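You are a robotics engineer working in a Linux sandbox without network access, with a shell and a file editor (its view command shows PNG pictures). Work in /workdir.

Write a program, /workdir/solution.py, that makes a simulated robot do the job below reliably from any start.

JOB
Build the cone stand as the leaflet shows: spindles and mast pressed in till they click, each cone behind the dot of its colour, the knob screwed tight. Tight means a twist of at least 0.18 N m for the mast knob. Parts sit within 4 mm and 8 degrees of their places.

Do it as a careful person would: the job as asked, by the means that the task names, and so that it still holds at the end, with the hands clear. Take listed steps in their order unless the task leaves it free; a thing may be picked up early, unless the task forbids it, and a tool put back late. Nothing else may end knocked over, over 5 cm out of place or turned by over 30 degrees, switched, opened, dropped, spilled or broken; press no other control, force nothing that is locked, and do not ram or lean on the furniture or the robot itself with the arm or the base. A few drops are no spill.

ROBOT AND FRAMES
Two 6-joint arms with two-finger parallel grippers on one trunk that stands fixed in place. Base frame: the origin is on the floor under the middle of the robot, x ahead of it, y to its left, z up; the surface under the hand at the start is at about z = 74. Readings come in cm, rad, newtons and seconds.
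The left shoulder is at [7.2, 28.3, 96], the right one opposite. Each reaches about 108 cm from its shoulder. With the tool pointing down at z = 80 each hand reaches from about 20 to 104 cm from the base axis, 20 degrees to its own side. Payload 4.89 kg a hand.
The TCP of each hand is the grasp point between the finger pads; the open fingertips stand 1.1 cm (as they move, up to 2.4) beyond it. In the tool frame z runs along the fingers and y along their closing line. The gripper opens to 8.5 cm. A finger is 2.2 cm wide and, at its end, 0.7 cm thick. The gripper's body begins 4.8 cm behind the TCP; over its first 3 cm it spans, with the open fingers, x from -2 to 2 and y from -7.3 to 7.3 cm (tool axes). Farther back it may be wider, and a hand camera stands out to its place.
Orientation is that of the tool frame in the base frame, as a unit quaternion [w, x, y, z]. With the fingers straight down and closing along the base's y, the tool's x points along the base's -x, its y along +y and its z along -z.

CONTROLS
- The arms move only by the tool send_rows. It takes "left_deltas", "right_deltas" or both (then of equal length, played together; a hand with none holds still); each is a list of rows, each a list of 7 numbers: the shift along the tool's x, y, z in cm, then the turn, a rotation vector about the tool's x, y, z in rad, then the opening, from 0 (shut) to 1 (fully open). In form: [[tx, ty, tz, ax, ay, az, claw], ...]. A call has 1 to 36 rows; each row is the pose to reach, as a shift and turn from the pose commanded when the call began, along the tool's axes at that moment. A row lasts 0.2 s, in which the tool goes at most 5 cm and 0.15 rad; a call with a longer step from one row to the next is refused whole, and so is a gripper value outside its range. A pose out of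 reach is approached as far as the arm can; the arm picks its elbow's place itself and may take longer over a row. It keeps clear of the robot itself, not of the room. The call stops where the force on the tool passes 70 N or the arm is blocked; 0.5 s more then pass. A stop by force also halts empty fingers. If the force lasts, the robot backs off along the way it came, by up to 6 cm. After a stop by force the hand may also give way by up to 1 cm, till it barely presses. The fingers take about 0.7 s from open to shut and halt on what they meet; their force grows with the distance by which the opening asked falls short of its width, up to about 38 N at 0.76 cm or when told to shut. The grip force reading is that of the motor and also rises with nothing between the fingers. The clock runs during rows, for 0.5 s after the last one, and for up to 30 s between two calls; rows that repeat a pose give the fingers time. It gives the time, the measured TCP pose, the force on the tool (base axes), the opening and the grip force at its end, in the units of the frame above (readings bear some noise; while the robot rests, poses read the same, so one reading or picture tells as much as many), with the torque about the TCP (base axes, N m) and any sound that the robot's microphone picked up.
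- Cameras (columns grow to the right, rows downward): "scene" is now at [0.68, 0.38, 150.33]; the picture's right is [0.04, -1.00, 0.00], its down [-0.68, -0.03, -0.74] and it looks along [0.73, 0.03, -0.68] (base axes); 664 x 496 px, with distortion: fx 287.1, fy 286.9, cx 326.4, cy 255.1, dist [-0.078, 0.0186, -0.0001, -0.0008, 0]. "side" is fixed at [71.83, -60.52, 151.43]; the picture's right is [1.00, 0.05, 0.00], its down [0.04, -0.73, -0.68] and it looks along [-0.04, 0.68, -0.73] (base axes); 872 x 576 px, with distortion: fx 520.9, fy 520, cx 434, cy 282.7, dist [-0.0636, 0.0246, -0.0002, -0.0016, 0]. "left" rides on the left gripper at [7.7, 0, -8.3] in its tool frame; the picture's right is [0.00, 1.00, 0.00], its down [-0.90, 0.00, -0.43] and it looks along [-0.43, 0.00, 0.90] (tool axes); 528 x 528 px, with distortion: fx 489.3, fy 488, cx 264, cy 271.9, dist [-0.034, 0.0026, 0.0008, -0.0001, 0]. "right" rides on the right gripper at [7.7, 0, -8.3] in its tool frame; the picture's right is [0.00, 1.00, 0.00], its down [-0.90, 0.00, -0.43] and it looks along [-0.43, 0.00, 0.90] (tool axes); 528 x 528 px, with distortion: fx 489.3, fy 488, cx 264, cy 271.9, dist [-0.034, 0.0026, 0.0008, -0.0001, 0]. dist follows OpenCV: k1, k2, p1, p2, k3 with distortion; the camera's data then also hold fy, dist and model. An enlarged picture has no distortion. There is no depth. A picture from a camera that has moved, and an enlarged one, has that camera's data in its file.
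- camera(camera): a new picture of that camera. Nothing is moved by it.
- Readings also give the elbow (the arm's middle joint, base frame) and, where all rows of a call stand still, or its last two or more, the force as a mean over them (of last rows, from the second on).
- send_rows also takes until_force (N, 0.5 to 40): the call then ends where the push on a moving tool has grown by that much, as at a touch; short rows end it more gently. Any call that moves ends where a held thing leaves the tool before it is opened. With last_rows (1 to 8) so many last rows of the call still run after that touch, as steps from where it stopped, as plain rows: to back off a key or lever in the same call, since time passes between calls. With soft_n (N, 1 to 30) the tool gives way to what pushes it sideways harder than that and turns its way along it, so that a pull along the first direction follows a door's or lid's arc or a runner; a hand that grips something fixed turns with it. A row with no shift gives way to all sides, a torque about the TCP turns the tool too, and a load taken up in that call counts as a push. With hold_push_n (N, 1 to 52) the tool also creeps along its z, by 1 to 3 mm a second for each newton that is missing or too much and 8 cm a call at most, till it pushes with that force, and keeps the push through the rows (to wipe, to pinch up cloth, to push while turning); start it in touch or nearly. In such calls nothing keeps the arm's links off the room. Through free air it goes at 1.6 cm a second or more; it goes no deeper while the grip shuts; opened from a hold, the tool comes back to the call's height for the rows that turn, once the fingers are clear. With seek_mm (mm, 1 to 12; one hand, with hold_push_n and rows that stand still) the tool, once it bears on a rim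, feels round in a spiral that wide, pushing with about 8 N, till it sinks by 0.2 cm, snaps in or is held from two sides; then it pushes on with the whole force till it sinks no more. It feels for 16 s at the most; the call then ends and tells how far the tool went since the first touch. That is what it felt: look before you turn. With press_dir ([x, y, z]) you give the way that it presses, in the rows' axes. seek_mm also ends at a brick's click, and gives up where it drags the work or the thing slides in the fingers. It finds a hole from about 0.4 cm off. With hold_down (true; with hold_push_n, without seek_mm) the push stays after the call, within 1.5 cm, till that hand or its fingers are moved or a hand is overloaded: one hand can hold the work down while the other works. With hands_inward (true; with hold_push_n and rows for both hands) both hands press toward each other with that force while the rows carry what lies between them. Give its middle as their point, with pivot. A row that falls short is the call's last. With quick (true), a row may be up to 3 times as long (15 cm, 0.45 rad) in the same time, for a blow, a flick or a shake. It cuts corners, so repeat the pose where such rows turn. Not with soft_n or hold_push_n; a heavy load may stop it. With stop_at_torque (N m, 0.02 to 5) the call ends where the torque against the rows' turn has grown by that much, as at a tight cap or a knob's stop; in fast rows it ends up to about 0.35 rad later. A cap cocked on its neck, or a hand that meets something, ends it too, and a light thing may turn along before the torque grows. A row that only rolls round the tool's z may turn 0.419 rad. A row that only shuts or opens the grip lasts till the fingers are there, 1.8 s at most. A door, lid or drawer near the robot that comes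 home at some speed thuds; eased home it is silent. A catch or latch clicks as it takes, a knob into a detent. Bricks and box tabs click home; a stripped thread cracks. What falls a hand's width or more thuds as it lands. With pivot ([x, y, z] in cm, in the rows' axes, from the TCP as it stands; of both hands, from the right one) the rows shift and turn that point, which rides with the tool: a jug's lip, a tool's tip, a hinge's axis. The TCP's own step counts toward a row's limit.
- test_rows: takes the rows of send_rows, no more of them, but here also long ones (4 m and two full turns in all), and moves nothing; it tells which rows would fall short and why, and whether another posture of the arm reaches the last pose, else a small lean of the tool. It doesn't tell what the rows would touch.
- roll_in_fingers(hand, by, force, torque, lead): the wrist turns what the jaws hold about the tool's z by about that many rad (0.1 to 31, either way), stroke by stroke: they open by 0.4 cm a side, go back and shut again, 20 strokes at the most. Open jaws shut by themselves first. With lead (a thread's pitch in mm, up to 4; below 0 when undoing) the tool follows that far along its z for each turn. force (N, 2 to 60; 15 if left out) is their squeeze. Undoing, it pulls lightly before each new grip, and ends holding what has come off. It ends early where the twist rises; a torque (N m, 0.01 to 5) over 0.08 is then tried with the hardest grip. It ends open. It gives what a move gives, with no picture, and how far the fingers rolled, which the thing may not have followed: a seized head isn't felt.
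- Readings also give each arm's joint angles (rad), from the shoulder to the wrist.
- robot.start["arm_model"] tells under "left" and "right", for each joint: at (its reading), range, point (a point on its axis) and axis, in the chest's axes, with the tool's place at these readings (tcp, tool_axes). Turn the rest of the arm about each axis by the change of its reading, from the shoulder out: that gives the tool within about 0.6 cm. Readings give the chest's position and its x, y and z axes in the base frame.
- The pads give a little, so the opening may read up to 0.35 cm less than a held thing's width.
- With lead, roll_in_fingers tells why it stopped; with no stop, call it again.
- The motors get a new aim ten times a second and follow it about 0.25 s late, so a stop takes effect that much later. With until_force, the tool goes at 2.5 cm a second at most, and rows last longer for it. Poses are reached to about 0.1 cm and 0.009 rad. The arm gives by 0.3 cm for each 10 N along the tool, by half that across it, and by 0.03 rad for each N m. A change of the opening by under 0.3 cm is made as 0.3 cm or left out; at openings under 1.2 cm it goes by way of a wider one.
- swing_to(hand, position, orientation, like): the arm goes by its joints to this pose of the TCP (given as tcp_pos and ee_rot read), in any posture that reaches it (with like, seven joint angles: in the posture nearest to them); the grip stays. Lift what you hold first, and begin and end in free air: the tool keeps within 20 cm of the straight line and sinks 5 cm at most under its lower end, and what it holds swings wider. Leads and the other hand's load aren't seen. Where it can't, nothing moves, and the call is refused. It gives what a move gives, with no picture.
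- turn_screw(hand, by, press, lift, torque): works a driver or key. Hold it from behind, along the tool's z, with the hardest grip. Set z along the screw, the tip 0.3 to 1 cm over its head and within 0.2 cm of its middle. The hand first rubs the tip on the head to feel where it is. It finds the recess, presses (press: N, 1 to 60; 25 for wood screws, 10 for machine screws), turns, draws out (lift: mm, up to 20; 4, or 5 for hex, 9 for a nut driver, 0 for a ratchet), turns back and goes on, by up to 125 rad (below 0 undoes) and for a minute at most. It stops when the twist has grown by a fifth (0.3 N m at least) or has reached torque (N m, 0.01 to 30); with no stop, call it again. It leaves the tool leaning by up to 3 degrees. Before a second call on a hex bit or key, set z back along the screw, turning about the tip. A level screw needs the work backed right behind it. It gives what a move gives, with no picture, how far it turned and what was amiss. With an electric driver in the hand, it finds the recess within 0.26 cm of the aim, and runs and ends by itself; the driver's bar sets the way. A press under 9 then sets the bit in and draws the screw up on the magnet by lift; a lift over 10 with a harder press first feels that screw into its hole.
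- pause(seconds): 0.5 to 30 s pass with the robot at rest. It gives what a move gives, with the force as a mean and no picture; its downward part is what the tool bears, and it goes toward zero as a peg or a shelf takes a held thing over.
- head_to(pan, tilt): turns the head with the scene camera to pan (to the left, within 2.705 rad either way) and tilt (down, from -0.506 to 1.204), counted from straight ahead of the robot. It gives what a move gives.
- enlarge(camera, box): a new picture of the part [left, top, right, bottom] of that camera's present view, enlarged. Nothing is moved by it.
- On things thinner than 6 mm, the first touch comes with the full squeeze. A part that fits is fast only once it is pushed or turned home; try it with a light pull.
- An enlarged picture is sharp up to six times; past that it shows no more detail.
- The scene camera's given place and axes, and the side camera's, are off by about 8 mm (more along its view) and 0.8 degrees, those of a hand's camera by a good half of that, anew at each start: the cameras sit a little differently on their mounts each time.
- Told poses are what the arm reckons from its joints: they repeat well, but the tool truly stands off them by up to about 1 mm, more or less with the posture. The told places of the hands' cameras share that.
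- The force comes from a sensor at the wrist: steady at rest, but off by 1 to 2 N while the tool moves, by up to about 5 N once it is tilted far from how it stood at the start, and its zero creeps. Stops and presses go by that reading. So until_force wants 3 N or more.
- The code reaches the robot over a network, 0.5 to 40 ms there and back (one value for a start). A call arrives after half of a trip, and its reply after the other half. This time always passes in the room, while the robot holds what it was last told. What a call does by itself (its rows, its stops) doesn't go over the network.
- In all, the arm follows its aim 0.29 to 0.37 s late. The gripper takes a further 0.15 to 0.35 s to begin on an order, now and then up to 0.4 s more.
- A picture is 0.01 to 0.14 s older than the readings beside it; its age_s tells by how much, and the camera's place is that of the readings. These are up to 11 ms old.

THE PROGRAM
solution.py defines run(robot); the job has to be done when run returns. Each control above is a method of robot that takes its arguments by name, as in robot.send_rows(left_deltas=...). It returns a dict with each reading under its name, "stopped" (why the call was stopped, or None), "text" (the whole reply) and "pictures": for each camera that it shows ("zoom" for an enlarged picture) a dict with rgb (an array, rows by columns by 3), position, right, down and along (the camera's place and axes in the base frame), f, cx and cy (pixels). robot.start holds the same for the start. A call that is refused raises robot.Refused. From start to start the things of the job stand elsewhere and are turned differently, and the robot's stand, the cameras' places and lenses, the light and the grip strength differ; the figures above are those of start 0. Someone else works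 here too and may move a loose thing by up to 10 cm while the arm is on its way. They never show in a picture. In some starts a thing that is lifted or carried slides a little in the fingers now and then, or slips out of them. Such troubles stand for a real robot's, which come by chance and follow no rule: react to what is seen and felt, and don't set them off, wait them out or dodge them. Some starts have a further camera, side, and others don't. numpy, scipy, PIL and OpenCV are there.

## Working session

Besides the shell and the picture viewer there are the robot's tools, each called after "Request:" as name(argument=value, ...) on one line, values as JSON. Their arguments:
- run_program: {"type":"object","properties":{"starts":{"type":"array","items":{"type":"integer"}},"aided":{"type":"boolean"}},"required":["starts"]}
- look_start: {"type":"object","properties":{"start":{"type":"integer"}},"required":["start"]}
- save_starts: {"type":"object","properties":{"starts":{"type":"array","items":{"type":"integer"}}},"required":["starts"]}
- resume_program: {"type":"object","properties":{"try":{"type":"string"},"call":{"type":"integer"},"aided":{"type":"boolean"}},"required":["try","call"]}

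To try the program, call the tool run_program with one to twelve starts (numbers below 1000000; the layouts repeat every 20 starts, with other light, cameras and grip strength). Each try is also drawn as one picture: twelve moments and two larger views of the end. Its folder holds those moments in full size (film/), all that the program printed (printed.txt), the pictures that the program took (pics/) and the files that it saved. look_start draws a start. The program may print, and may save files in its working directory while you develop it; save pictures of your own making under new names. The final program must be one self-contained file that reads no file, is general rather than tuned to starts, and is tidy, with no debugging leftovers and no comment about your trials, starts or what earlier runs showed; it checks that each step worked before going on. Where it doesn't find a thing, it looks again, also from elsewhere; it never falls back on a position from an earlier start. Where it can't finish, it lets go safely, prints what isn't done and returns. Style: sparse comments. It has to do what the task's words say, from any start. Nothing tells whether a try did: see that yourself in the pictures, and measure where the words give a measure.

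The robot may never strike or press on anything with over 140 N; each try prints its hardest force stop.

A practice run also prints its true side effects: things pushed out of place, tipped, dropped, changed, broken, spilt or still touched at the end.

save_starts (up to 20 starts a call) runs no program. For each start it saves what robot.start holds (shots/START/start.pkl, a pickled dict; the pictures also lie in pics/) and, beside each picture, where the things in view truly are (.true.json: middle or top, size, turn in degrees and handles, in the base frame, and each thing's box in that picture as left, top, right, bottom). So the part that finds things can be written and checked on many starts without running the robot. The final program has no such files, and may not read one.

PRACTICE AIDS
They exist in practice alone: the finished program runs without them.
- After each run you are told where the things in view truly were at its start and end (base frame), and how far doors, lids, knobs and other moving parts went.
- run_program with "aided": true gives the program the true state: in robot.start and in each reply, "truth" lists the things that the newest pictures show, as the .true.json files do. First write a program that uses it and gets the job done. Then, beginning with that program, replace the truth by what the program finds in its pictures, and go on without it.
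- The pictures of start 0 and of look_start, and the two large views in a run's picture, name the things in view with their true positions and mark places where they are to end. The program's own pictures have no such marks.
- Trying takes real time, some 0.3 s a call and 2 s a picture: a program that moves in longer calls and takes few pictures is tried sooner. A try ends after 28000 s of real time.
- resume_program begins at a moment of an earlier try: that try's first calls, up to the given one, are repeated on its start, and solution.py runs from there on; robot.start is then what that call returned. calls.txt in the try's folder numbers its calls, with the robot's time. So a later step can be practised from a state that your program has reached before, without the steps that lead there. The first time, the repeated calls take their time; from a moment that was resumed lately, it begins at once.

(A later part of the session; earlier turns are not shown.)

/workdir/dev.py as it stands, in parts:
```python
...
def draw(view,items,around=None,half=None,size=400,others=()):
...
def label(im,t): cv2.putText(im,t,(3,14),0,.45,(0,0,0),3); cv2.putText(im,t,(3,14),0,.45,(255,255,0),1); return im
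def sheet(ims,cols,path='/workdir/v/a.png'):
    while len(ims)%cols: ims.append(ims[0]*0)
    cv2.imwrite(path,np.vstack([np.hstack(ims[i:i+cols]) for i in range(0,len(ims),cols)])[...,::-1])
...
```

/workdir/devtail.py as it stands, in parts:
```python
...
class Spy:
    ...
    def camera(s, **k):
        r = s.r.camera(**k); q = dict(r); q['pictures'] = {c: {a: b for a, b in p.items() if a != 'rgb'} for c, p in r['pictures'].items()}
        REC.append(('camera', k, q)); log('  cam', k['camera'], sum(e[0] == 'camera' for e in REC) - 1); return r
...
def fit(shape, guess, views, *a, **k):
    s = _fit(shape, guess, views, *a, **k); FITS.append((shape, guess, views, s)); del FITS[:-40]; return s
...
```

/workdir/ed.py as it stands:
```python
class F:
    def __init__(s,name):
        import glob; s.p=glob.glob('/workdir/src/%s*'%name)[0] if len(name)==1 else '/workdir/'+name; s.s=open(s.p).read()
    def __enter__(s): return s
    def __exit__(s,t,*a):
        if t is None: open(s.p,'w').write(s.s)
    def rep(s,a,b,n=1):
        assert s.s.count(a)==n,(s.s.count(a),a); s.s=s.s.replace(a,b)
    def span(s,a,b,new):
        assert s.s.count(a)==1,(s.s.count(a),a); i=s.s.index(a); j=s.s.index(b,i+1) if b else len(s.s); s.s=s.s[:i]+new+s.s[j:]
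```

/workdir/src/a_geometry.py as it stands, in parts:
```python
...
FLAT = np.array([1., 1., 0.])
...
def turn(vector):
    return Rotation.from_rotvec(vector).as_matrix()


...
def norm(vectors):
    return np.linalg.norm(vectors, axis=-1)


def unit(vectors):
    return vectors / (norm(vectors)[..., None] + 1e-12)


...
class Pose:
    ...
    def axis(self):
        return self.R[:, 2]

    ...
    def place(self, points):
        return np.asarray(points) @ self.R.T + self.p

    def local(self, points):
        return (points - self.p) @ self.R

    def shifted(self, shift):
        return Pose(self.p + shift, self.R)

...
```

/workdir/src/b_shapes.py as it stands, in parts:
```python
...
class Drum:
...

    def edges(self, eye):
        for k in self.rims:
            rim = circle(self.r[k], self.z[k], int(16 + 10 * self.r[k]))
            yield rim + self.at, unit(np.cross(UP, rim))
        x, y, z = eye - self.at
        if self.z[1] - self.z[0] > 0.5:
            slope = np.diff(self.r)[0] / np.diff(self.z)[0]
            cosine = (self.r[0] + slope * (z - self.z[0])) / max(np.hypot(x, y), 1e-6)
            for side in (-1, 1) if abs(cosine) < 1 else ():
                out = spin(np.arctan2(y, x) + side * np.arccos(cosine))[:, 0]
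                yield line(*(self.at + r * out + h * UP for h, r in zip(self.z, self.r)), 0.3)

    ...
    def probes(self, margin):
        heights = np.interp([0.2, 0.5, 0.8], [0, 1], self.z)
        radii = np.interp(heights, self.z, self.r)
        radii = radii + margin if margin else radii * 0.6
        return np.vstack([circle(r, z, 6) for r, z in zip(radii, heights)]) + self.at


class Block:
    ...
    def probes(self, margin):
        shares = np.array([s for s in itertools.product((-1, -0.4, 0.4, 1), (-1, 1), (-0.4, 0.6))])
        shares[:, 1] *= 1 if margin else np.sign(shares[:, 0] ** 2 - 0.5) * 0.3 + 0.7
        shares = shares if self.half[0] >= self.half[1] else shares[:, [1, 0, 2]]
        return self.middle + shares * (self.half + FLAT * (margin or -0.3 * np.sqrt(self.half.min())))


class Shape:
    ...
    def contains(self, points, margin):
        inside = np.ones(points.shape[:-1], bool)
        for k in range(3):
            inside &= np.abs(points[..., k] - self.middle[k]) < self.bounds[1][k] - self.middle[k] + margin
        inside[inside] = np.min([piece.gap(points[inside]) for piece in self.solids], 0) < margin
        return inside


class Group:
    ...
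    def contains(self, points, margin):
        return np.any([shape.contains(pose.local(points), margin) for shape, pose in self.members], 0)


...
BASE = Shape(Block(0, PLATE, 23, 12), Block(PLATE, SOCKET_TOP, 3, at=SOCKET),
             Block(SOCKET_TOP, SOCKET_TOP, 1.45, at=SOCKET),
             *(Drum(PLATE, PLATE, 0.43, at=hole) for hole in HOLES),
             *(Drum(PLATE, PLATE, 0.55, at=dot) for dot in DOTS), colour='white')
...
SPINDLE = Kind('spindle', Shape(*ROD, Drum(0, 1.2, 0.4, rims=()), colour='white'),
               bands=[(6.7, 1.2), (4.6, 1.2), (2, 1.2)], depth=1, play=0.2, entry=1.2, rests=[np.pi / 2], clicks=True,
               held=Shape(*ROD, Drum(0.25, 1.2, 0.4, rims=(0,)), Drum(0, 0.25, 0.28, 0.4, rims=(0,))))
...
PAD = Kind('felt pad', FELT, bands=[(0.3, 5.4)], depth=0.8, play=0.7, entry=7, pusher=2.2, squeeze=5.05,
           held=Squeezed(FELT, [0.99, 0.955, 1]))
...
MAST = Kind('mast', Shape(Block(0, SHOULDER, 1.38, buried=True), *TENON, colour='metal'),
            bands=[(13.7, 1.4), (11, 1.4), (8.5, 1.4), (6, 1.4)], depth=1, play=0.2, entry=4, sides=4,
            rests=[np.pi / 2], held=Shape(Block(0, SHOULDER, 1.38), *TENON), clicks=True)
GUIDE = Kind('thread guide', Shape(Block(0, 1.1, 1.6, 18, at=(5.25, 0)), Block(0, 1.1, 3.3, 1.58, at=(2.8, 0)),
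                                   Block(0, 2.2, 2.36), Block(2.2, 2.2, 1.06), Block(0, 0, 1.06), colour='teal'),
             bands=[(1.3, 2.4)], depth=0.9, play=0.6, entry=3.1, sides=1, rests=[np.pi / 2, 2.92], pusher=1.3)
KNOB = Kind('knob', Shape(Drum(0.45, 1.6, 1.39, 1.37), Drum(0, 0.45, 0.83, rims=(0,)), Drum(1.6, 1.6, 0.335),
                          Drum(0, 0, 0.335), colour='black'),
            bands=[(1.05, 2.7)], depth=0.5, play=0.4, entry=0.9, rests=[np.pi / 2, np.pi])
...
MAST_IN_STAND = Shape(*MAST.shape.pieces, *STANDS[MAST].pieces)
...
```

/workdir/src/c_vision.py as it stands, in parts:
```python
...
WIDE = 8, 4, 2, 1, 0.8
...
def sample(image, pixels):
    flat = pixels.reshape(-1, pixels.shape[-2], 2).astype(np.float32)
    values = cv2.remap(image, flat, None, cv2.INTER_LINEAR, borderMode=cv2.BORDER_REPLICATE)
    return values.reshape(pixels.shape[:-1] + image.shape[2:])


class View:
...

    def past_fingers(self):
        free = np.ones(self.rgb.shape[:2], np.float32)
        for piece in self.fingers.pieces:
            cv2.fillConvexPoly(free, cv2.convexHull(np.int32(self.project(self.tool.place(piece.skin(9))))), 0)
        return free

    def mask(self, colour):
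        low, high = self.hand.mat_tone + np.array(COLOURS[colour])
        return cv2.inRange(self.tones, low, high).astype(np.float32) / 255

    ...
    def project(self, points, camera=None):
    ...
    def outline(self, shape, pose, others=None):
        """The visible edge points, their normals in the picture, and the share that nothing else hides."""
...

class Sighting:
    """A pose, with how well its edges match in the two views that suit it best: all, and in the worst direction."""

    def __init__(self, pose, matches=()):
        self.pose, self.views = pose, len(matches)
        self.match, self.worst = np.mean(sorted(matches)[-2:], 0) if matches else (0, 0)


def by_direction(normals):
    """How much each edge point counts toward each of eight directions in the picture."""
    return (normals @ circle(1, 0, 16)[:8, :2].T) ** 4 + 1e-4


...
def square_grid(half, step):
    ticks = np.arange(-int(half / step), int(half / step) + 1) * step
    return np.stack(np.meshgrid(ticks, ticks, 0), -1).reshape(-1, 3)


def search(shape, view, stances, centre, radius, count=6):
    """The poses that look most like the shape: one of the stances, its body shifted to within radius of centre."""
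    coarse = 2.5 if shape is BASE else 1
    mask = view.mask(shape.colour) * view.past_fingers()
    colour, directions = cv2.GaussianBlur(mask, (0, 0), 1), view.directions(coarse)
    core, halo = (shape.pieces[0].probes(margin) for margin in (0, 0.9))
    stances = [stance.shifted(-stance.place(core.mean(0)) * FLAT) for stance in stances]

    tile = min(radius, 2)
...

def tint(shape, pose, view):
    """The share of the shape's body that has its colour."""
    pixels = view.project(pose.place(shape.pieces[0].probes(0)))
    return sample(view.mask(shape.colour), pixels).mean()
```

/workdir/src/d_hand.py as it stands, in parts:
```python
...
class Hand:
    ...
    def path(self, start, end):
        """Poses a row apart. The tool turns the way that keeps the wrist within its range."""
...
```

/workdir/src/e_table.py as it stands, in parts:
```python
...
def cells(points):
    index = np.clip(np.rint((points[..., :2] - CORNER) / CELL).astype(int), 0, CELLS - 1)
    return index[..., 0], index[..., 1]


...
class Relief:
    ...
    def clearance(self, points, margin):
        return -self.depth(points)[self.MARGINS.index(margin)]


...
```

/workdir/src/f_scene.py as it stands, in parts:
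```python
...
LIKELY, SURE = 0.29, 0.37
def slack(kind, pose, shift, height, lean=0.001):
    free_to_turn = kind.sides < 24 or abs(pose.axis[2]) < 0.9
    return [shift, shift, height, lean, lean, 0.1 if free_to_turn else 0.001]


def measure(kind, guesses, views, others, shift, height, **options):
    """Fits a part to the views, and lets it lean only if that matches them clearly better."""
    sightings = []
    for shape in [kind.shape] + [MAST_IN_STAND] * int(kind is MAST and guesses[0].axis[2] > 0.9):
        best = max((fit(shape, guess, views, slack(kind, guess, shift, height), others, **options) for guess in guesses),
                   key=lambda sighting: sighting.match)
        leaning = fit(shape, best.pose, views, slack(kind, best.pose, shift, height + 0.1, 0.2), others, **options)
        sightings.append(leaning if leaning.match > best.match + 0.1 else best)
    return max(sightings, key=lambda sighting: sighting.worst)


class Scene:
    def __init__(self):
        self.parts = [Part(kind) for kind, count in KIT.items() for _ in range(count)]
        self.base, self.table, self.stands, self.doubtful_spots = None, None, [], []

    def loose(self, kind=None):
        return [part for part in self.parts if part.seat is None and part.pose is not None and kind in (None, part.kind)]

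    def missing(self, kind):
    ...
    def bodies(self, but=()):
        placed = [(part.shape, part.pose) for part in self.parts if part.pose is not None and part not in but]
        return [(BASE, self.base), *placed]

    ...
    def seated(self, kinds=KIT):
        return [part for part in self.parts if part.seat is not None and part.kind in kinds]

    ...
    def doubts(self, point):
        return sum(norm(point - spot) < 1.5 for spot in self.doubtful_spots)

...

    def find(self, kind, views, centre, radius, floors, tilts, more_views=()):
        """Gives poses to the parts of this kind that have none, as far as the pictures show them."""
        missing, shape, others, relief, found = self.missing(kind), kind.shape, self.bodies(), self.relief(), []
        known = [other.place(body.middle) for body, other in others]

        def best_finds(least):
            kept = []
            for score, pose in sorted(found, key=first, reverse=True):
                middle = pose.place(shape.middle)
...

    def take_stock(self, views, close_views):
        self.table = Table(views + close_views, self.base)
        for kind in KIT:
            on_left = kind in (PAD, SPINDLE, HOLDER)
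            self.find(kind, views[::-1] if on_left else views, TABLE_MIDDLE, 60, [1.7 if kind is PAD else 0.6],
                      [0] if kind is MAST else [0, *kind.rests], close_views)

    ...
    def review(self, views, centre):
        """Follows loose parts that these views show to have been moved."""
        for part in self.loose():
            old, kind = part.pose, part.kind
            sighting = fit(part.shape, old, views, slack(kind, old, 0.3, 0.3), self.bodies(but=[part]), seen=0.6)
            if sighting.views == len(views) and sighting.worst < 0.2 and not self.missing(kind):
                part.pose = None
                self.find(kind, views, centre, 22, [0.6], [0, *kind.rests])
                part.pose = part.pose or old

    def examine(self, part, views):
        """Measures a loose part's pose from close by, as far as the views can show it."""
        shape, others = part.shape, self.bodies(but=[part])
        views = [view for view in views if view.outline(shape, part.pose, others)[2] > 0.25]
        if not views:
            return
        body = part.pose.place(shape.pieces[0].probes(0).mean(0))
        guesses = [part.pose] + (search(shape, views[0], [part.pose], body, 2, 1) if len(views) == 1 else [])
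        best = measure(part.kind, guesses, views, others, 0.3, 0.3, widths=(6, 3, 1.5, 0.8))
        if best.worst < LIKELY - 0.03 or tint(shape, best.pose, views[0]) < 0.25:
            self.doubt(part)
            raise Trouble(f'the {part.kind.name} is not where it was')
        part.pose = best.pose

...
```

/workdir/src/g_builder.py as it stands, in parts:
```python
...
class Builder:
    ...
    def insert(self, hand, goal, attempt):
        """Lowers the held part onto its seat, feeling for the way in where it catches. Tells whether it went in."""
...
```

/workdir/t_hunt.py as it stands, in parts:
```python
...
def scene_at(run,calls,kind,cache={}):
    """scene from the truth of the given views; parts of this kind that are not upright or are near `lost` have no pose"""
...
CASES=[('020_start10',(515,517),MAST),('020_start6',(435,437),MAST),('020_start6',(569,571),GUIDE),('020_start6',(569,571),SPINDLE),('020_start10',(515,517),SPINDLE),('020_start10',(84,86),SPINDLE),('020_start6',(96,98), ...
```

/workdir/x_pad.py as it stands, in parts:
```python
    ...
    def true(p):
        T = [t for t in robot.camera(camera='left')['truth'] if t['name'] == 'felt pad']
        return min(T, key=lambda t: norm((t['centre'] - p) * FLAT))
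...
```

View /workdir/v/a.png

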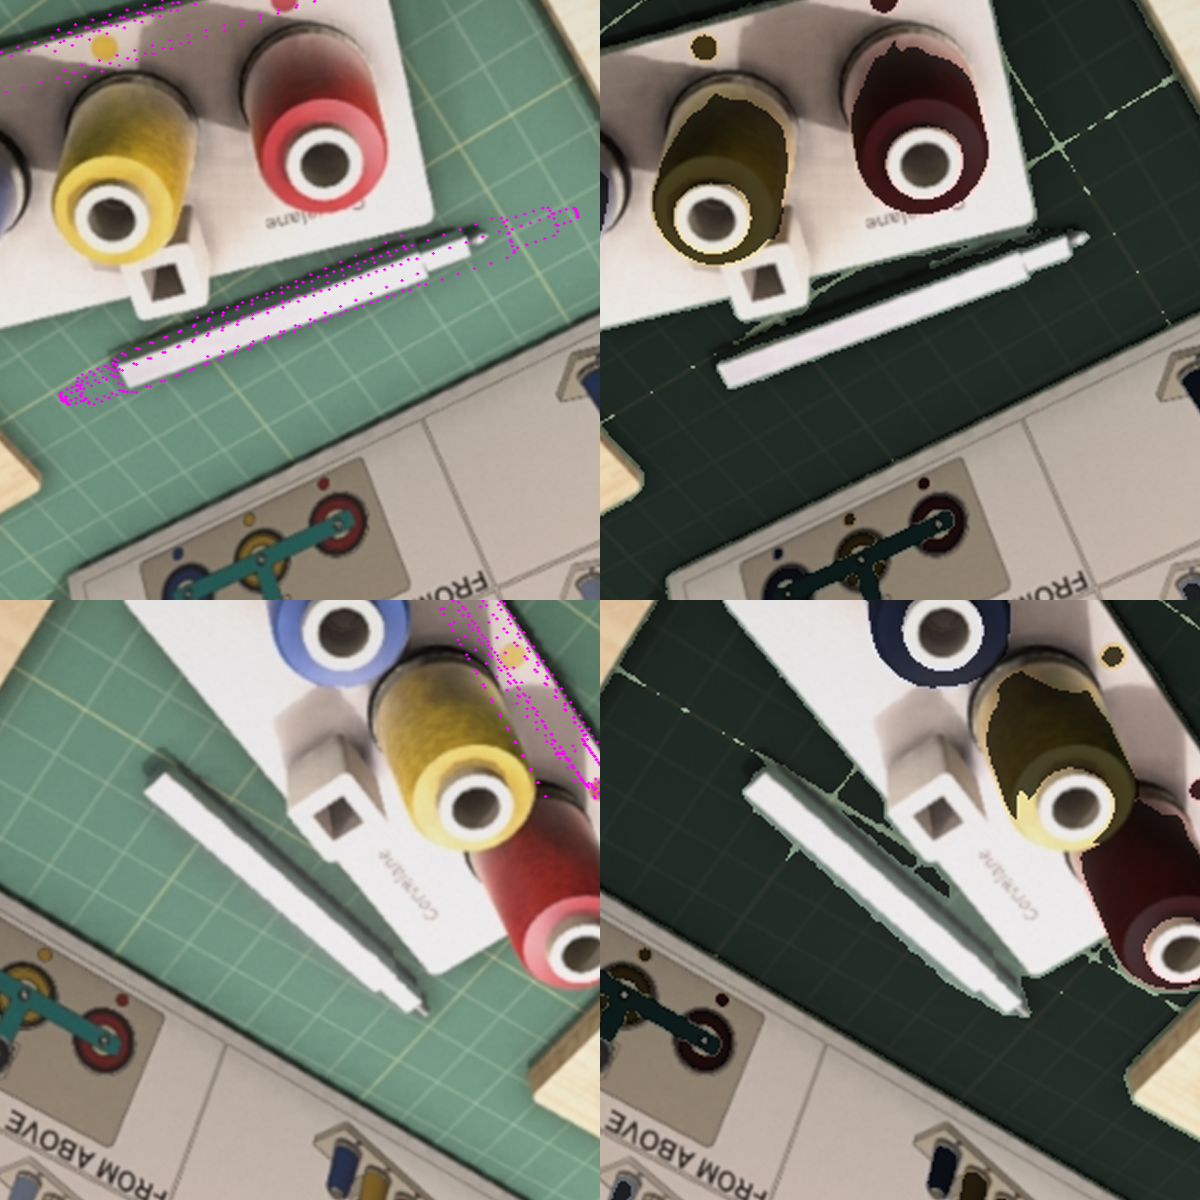

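```bash
cd /workdir; cp -r src src_v2; cat > /tmp/e1.py <<'E'
import sys; sys.path.insert(0,'/workdir')
from ed import F
with F('c') as f:
    f.span("    def past_fingers(", "    def mask(", '''    def past_fingers(self, dimmed=()):
        """1 where the view is free, 0 on the fingers and a half on the dimmed bodies."""
        free = np.ones(self.rgb.shape[:2], np.float32)
        for shape, pose in [*dimmed, (self.fingers, self.tool)]:
            for piece in shape.solids:
                corners = self.project(pose.place(piece.skin(9 if isinstance(piece, Block) else 0.8)))
                cv2.fillConvexPoly(free, cv2.convexHull(np.int32(corners)), 0.5 * (shape is not self.fingers))
        return free

''')
    f.span("class Sighting:", "def by_direction", '''class Sighting:
    """A pose, with how well its edges match in the two views that suit it best: all, and in the worst direction."""

    def __init__(self, pose, matches=()):
        self.pose, self.matches = pose, [match for match, _ in matches]
        self.match, self.worst = np.mean(sorted(matches)[-2:], 0) if matches else (0, 0)


''')
    f.span("def search(", "\0" if 0 else "def tint(", '''def agreement(directions, pixels, normals):
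    """For each set of pixels, how well the picture's edges there lie across the normals."""
    (nx, ny), weights = normals.T, by_direction(normals)
    edges = sample(directions, pixels).reshape(len(pixels), -1)
    scores = edges * np.c_[nx * nx - ny * ny, 2 * nx * ny].ravel() @ np.repeat(weights / weights.sum(0), 2, 0)
    return (scores.mean(1) + scores.min(1)) / 2


def search(shape, view, stances, centre, radius, known=(), allowed=None, count=6):
    """The poses that look most like the shape: one of the stances, its body shifted to within radius of centre."""
    coarse = 2.5 if shape is BASE else 1
    mask, directions = view.mask(shape.colour_at(stances[0])), view.directions(coarse)
    colour, fresh = (cv2.GaussianBlur(mask * view.past_fingers(dimmed), (0, 0), 1) for dimmed in ((), known))
    core, halo = (shape.pieces[0].probes(margin) for margin in (0, 0.9))
    stances = [stance.shifted(-stance.place(core.mean(0)) * FLAT) for stance in stances]

    tile = min(radius, 2)
    tiles = square_grid(radius + tile - 0.01, 2 * tile) + centre * FLAT
    middles = tiles + stances[0].place(core.mean(0))
    pixels, scales = view.project(middles), view.focal[0] / norm(middles - view.camera.p)
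    to_colour = sample(cv2.distanceTransform(np.uint8(colour < 0.5), cv2.DIST_L2, 3), pixels) / scales
    shown = (np.abs(pixels / view.size - 0.5) < 0.55).all(1) & (to_colour < 4)
    tiles = tiles[shown & allowed(tiles) if allowed else shown]
    spots = tiles[:, None, None] + square_grid(tile, min(0.5 * coarse, 1))[:, None]
    promising = []
    for stance in stances if len(tiles) else ():
        inside, outside = (sample(fresh, view.project(spots + stance.place(p))).mean(-1) for p in (core, halo))
        ranks = np.where(inside > 0.35, inside - 0.6 * outside, 0).max(1)
        promising += [(rank, stance.shifted(shift)) for rank, shift in zip(ranks, tiles) if rank > 0]

    hits = []
    for _, pose in sorted(promising, key=lambda item: -item[0])[:150 if shape is BASE else 500]:
        points, normals, share = view.outline(shape, pose)
        if len(points) < 20 or share < 0.4:
            continue
        every = len(points) // 80 + 1
        points, normals = np.vstack([points[::every], pose.place(core)]), normals[::every]
        shifts = square_grid(tile, max(0.07, 1.5 * coarse * norm(points.mean(0) - view.camera.p) / view.focal[0]))
        pixels = view.project(points)
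        slopes = np.array([view.project(points + axis) - pixels for axis in np.eye(3)]).reshape(3, -1)
        edge, body = np.split(pixels + (shifts @ slopes).reshape(len(shifts), -1, 2), [len(normals)], 1)
        score = agreement(directions, edge, normals) * share * np.sqrt(sample(colour, body).mean(1))
        hits.append((score.max(), pose.shifted(shifts[score.argmax()])))

    best = []
    for score, pose in sorted(hits, key=lambda item: -item[0]):
        rivals = sum(norm(pose.place(shape.middle) - other.place(shape.middle)) < 1.5 for other in best)
        if score > 0.08 and len(best) < count and rivals < (1 if len(stances) == 1 else 3):
            best.append(pose)
    return best


def triangulate(shape, pose, seen_in, views, others):
    """Shifts and tips a pose in the ways that one view cannot tell apart, till it suits the other views."""
    middle = pose.place(shape.middle)
    ray = unit(middle - seen_in.camera.p)
    across = unit(np.cross(ray, seen_in.camera.R[:, 0]))
    tips = square_grid(0.45, min(0.3 / shape.radius, 0.1))[:, :2] @ [across, np.cross(ray, across)]
    changes = np.array([np.r_[depth * ray, tip] for depth in np.arange(-3.5, 2, 0.25) for tip in tips])
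    scores = -0.1 * norm(changes[:, 3:])
    for view in views:
        points, normals, share = view.outline(shape, pose, others)
        if view is not seen_in and share > 0.3:
            points, normals = (rows[::len(rows) // 60 + 1] for rows in (points, normals))
            pixels = view.project(points)
            moves = [*np.eye(3)[:, None], *np.cross(np.eye(3)[:, None], points - middle)]
            slopes = np.array([view.project(points + 0.01 * move) - pixels for move in moves]).reshape(6, -1) * 100
            scores += agreement(view.directions(1.5), pixels + (changes @ slopes).reshape(len(changes), -1, 2), normals)
    shift, tip = changes[scores.argmax()].reshape(2, 3)
    return Pose(middle + shift, turn(tip)) @ pose.shifted(-middle)


''')
    f.rep("view.mask(shape.colour), pixels","view.mask(shape.colour_at(pose)), pixels")
with F('b') as f:
    f.rep('''    def edges(self, eye):
        return [np.vstack(column)''','''    def colour_at(self, pose):
        """Polished metal mirrors what is round it while it stands, and the ceiling when it lies."""
        return 'white' if self.colour == 'metal' and pose.axis[2] < 0.9 else self.colour

    def edges(self, eye):
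        return [np.vstack(column)''')
with F('f') as f:
    f.span("def measure(", "class Scene", '''def measure(kind, guesses, views, others, shift, height, tipped=None, **options):
    """Fits a part to the views, and lets it lean, from the pose tipped if given, where that matches clearly better."""
    sightings = []
    for shape in [kind.shape] + [MAST_IN_STAND] * int(kind is MAST and guesses[0].axis[2] > 0.9):
        best = max((fit(shape, guess, views, slack(kind, guess, shift, height), others, **options) for guess in guesses),
                   key=lambda sighting: sighting.match)
        guess = tipped or best.pose
        leaning = fit(shape, guess, views, slack(kind, guess, shift, height + 0.1, 0.2), others, **options)
        sightings.append(leaning if leaning.match > best.match + 0.1 else best)
    return max(sightings, key=lambda sighting: sighting.worst)


''')
    f.span("    def find(self, kind", "    def take_stock(", '''    def could_rest(self, kind, pose, relief):
        """Whether a part would be borne there, without being in another thing or behind the leaflet."""
        skin, middle = pose.place(kind.shape.skin), pose.place(kind.shape.middle)
        core = pose.place(kind.shape.pieces[0].probes(0))
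        inside = np.any([shape.contains(other.local(core), -0.1) for shape, other in self.bodies()], 0)
        twins = [part for part in self.loose(kind) + self.seated([kind]) if norm(part.middle - middle) < 1.7]
        return (skin[:, 2].min() > self.table.z - 0.6 and relief.clearance(skin, 0.75) < 2.4 and inside.mean() < 0.3
                and self.table.leaflet[cells(middle)] < 2 and not twins)

    def find(self, kind, views, centre, radius, floors, tilts, more_views=()):
        """Gives poses to the parts of this kind that have none, as far as the pictures show them."""
        missing, shape, others, relief, found = self.missing(kind), kind.shape, self.bodies(), self.relief(), []
        known = [other.place(body.middle) for body, other in others]

        def best_finds(least):
            kept = []
            for score, pose in sorted(found, key=first, reverse=True):
                middle = pose.place(shape.middle)
                if score > least and all(norm(middle - other.place(shape.middle)) > kind.width + 0.5 for other in kept):
                    kept.append(pose)
            return kept[:len(missing)]

        for floor, tilt, view in itertools.product(floors, tilts, views):
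            if len(best_finds(SURE)) == len(missing):
                break
            taken = np.array(known + [pose.place(shape.middle) for pose in best_finds(SURE)])
            for pose in search(shape, view, kind.stances(self.table.z + floor, tilt), centre, radius, others,
                               lambda spots: self.table.leaflet[cells(spots)] < 6):
                if norm(taken - pose.place(shape.middle)).min() < 1.2:
                    continue
                rough = fit(shape, pose, [view], slack(kind, pose, 0.7, 1), others, seen=0.4)
                if rough.worst < 0.15 or tint(shape, rough.pose, view) < 0.4:
                    continue
                tipped = None if more_views else triangulate(shape, rough.pose, view, views, others)
                fine = measure(kind, [rough.pose], [*views, *more_views], others, 0.7, 1, tipped, widths=WIDE, seen=0.45)
                DBG(kind,view,rough,fine,self.could_rest(kind, fine.pose, relief))
                if self.could_rest(kind, fine.pose, relief):
                    handicap = 0.07 * self.doubts(fine.pose.place(shape.middle)) + 0.03 * (tilt > 0)
                    found.append(((rough.worst + 2 * fine.worst) / 3 - handicap, fine.pose))
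        for part, pose in zip(missing, best_finds(LIKELY)):
            part.pose = pose
        for part, pose in zip(missing, best_finds(0.2)):
            part.last_seen = pose.place(shape.middle) if part.last_seen is None else part.last_seen

''')
    f.rep("sighting.views == len(views)","len(sighting.matches) == len(views)")
    f.rep("[part.pose], body, 2, 1)","[part.pose], body, 2, count=1)")
with F('t_hunt.py') as f:
    f.span("CASES=",None,'''CASES=[('020_start10',(515,517),MAST),('020_start6',(436,438),MAST),('020_start6',(445,447),MAST),('020_start6',(569,571),GUIDE),('020_start6',(569,571),SPINDLE),('020_start10',(515,517),SPINDLE),('020_start10',(84,86),SPINDLE),('020_start6',(96,98),SPINDLE),
 ('020_start10',(875,877),GUIDE),('020_start10',(1004,1006),KNOB),('020_start10',(1004,1006),GUIDE),('020_start10',(84,86),PAD),('020_start6',(96,98),PAD)]
if __name__=='__main__':
    import dev; ims=[]
    for k in list(map(int,sys.argv[1:])) or range(len(CASES)):
        run,calls,kind=CASES[k]; sc,views,true=scene_at(run,calls,kind); t=time.time(); out=[]
        if not true: print(k,'no truth'); continue
        c=np.array(true[0]['centre']); parts=sc.missing(kind)
        def DBG(kind,view,rough,fine,ok):
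            m=fine.pose.place(kind.shape.middle); d=min(norm(m-u['centre']) for u in true)
            old=fit(kind.shape,fine.pose,sc.early,[.1,.1,.1,.001,.001,.001],[(BASE,sc.base)],widths=(1.5,.8),seen=.5) if ok and fine.worst>.2 else Sighting(None)
            out.append((fine.worst,'%s r%.2f/%.2f f%.2f/%.2f n%d old%.2f d%.1f ax%.2f'%('T' if d<1.2 else 'F',rough.match,rough.worst,fine.match,fine.worst,len(fine.matches),old.match,d,fine.pose.axis[2]),ok))
        dev.DBG=DBG
        sc.find(kind,views,c+[3,2,0],22,[.6],[0,*kind.rests])
        print(k,run,kind.name,'tilt',[u['tilt'] for u in true],[p.pose and round(float(min(norm(p.middle-u['centre']) for u in true)),2) for p in parts],'%.0fs'%(time.time()-t))
        out.sort(reverse=True); print('     ',*[o[1]+'!'*(not o[2]) for o in out if o[1][0]=='T'][:1],'|',*[o[1] for o in out if o[1][0]=='F' and o[2]][:2],sep='  ',flush=True)
        ims+=[label(draw(v,[(p.shape,p.pose) for p in parts if p.pose],c,11,300),str(k)) for v in views]
    sheet(ims,4,'/workdir/v/%s.png'%os.environ.get('OUT','a'))
''')
E
python3 /tmp/e1.py; export OMP_NUM_THREADS=1 OPENBLAS_NUM_THREADS=1; (python3 t_hunt.py 0 5 6 8 9 10 11 > /tmp/a1 2>&1 & OUT=b python3 t_hunt.py 1 2 3 4 7 12 > /tmp/a2 2>&1; wait); cat /tmp/a1 /tmp/a2
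```

```text
0 020_start10 mast tilt [90] [None] 8s
       T r0.58/0.19 f0.51/0.18 n2 old0.00 d0.3 ax-0.00  |  F r0.37/0.26 f0.38/0.28 n1 old0.11 d20.3 ax1.00  F r0.20/0.16 f0.22/0.20 n1 old0.06 d16.4 ax1.00
5 020_start10 spindle tilt [108] [15.94] 3s
       |  F r0.58/0.56 f0.53/0.39 n2 old0.32 d15.9 ax-0.00  F r0.46/0.43 f0.33/0.24 n2 old0.22 d17.2 ax-0.00
6 020_start10 spindle tilt [110] [None] 3s
       |  F r0.42/0.27 f0.34/0.26 n2 old0.15 d1.3 ax-0.00  F r0.41/0.27 f0.35/0.26 n2 old0.14 d1.2 ax-0.00
8 020_start10 thread guide tilt [35] [None] 11s
       |  F r0.17/0.16 f0.16/0.13 n2 old0.00 d10.1 ax1.00  F r0.21/0.15 f0.16/0.12 n2 old0.00 d7.4 ax-0.98
9 020_start10 knob tilt [34] [0.18] 2s
       T r0.24/0.18 f0.46/0.41 n2 old0.08 d0.2 ax0.83  |
10 020_start10 thread guide tilt [35] [None] 10s
       |
11 020_start10 felt pad tilt [147] [0.17] 0s
       T r0.31/0.25 f0.50/0.45 n2 old0.06 d0.2 ax0.85  |
1 020_start6 mast tilt [90] [19.03] 5s
       |  F r0.60/0.58 f0.58/0.45 n2 old0.30 d19.0 ax-0.05  F r0.60/0.58 f0.56/0.43 n2 old0.30 d17.5 ax-0.02
2 020_start6 mast tilt [90] [None] 7s
       |  F r0.18/0.16 f0.12/0.11 n2 old0.00 d19.0 ax1.00  F r0.20/0.17 f0.12/0.10 n2 old0.00 d17.6 ax1.00
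3 020_start6 thread guide tilt [5] [0.09] 2s
       T r0.48/0.41 f0.49/0.42 n2 old0.06 d0.1 ax1.00  |
4 020_start6 spindle tilt [90] [0.07] 3s
       T r0.61/0.48 f0.51/0.33 n2 old0.15 d0.1 ax-0.00  |  F r0.51/0.38 f0.49/0.38 n2 old0.20 d13.3 ax-0.00  F r0.50/0.33 f0.28/0.25 n2 old0.11 d4.8 ax1.00
7 020_start6 spindle tilt [90] [None] 3s
       |  F r0.33/0.22 f0.32/0.21 n1 old0.21 d23.3 ax1.00  F r0.31/0.19 f0.29/0.21 n2 old0.06 d19.3 ax0.98
12 020_start6 felt pad tilt [177] [0.22] 0s
       T r0.46/0.38 f0.43/0.34 n2 old0.12 d0.2 ax1.00  |
```

```bash
cd /workdir && ls && wc -l src/*.py devtail.py && cat mk.py && cat devtail.py
```

```text
cal
dev.py
devtail.py
ed.py
lg
lib0.py
lib1.py
mk.py
mont.py
pics
runs
shots
solution.py
src
src_old
src_v2
start0
t_blk.py
t_cal.py
t_calf.py
t_close.py
t_col.py
t_dims.py
t_drop.py
t_find.py
t_fp.py
t_hand.py
t_hunt.py
t_left.py
t_ly.py
t_map.py
t_mast.py
t_mast2.py
t_pad.py
t_padlog.py
t_plan.py
t_sc.py
t_search.py
t_show.py
t_stock.py
t_why.py
t_x.py
v
x_drop.py
x_pad.py
x_pop.py
  103 src/a_geometry.py
  283 src/b_shapes.py
  251 src/c_vision.py
  179 src/d_hand.py
  130 src/e_table.py
  191 src/f_scene.py
  485 src/g_builder.py
   78 devtail.py
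 1700 total
import glob,sys
s=''.join(open(f).read() for f in sorted(glob.glob('/workdir/src/*.py')))
if 'final' not in sys.argv:
    s+=open('/workdir/devtail.py').read()
    for a in sys.argv[1:]:
        if a.startswith('only='): s+='\n_st=B.fill\nB.fill=lambda s,p: _st(s,p) if p[0][0] in (%s,) else None\n'%a[5:]
        if a.startswith('add='): s+=open('/workdir/'+a[4:]).read()
open('/workdir/solution.py','w').write(s); compile(s,'solution.py','exec'); print(s.count('\n'),'lines')


# ---- development wrapper
import pickle, time, sys, traceback
np.set_printoptions(precision=2, suppress=True, linewidth=250)
LOG = open('log.txt', 'w') if 'QUIET' not in globals() else sys.stdout
REC, NOW = [], [0, 0]
def log(*a): print('%3d %5.1f' % (len(REC), NOW[0]), *a, file=LOG, flush=True)
def pp(p): return 'None' if p is None else '%s ax%s yaw%.0f' % (p.p, p.axis, np.degrees(np.arctan2(p.R[1, 0], p.R[0, 0])))
class Spy:
    def __init__(s, robot): s.r, s.start, s.Refused = robot, robot.start, robot.Refused
    def camera(s, **k):
        r = s.r.camera(**k); q = dict(r); q['pictures'] = {c: {a: b for a, b in p.items() if a != 'rgb'} for c, p in r['pictures'].items()}
        REC.append(('camera', k, q)); log('  cam', k['camera'], sum(e[0] == 'camera' for e in REC) - 1); return r
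    def __getattr__(s, name):
        def call(**k):
            r = getattr(s.r, name)(**k); REC.append((name, k, {a: b for a, b in r.items() if a != 'pictures'})); NOW[0] = r.get('t', NOW[0])
            side = 'left' if 'left_deltas' in k or k.get('hand') == 'left' else 'right'
            extra = [l for l in r['text'].split('\n') if l and not l.startswith(('t:', 'left_', 'right_', 'chest', 'head', 'left joints', 'right joints'))]
            rows = k.get(side + '_deltas', [[]])
            log('  mv', side[0], len(rows), np.array(rows[-1]), *['%s=%s' % (a, b) for a, b in k.items() if 'deltas' not in a and a != 'press_dir'], '->', np.array(r[side + '_tcp_pos']), 'F', np.array(r[side + '_wrist_force']), 'Tz', r[side + '_torque'][2], 'w', r[side + '_gripper_width'], *[e[:170] for e in extra])
            return r
        return call
def _wrap(cls, name, show=None):
    f = getattr(cls, name)
    def g(self, *a, **k):
        t = time.process_time()
        try: r = f(self, *a, **k)
        except Trouble as e:
            if not hasattr(e, 'logged'): e.logged = 1; log('!!', name, type(e).__name__, e); print('%.0f' % NOW[0], name, e)
            raise
        if show: log(name, show(self, r, *a), '(%.1fs)' % (time.process_time() - t))
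        return r
    setattr(cls, name, g)
FITS = []
_fit = fit
def fit(shape, guess, views, *a, **k):
    s = _fit(shape, guess, views, *a, **k); FITS.append((shape, guess, views, s)); del FITS[:-40]; return s
def ms(n): return np.array([f[3].match for f in FITS[-n:]])
def ws(n): return np.array([f[3].worst for f in FITS[-n:]])
B, S = Builder, Scene
NAMES = {'cone holder': 'cone holder', 'mast': 'square mast', 'knob': 'mast knob'}
def truth_near(name, point):
    T = sum([e[2].get('truth') or [] for e in REC if e[0] == 'camera'][-2:], [])
    T = [t for t in T if t['name'] == ('embroidery cone' if name.endswith(' cone') else NAMES.get(name, name))]
    if not T: return ''
    t = min(T[::-1], key=lambda t: norm(t['centre'] - point))
    return 'ERR%s tilt%s yaw%s' % (point - t['centre'], t['tilt'], t['yaw'])
def held_log(s, r, h, v):
    m = ms(18)
    return 'hold %s tight%.2f sunk%.2f any%.2f %s' % (pp(h.hold), m[0], m[1:6].max(), m[6:].max(), truth_near(h.load.kind.name, (v.tool @ h.hold).place(h.load.shape.middle)))
def gp(g): return 'z%.1f tilt%.2f w%.1f/%.1f' % (g.point[2], angle_between(g.pose.axis, -UP), g.width, g.opening)
_wrap(S, 'find', lambda s, r, kind, *a: (kind.name, [pp(p.pose) + (' ' + truth_near(kind.name, p.middle) if p.pose else '') for p in s.parts if p.kind is kind and p.seat is None]))
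_wrap(S, 'find_base', lambda s, r, *a: (r, pp(s.base)))
_wrap(B, 'calibrate', lambda s, r, h: (h.side, len(r), h.mount.p - MOUNT.p, pp(s.scene.base)))
_wrap(S, 'track_base', lambda s, r, *a: '%s m%s w%s' % (pp(r), ms(1), ws(1)))
_wrap(S, 'examine', lambda s, r, p, v: '%s %s m%s w%s tint%.2f %s' % (p.kind.name, pp(p.pose), ms(2), ws(2), tint(p.shape, p.pose, v[0]), truth_near(p.kind.name, p.middle)))
_wrap(B, 'ways_to_take', lambda s, r, p: (p.kind.name, len(r), r and round(r[0][0], 1)))
_take = B.take
def take(s, p, h, g, t): log('plan', p.kind.name, h.side, gp(g), pp(p.pose @ t @ g.pose)); return _take(s, p, h, g, t)
B.take = take
_wrap(B, 'take', lambda s, r, p, h, *a: 'hold %s w%.2f' % (pp(h.hold), h.width))
_wrap(B, 'check_hold', held_log)
_wrap(B, 'insert', lambda s, r, h, goal, n: '%s try%d left%.2f %s' % (r, n, (h.pose @ h.hold).p[2] - goal.p[2], h.sounds))
_wrap(B, 'sits', lambda s, r, h, p, seat: '%s m%s w%s off%s' % (r, ms(1), ws(1), FITS[-1][3].pose.place(p.shape.middle) - FITS[-1][1].place(p.shape.middle)))
_wrap(B, 'finish', lambda s, r, p, *a: '==== DONE ' + p.kind.name)
for n in 'tighten', 'move_aside': _wrap(B, n, lambda s, r, *a: r)
_wrap(Hand, 'is_fast', lambda s, r: r)
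for n in 'screw', 'hunt', 'recover', 'survey', 'push_home', 'make_room', 'refind_base', 'set_down': _wrap(B, n, lambda *a: 'ok')
_wrap(B, 'advance')
_run = run
def run(robot):
    t = time.time()
    try: _run(Spy(robot))
    except BaseException: log(traceback.format_exc()); raise
    finally:
        if 'QUIET' not in globals(): pickle.dump((robot.start, REC), open('rec.pkl', 'wb'))
        log('real %.0f cpu %.0f' % (time.time() - t, time.process_time()))
```

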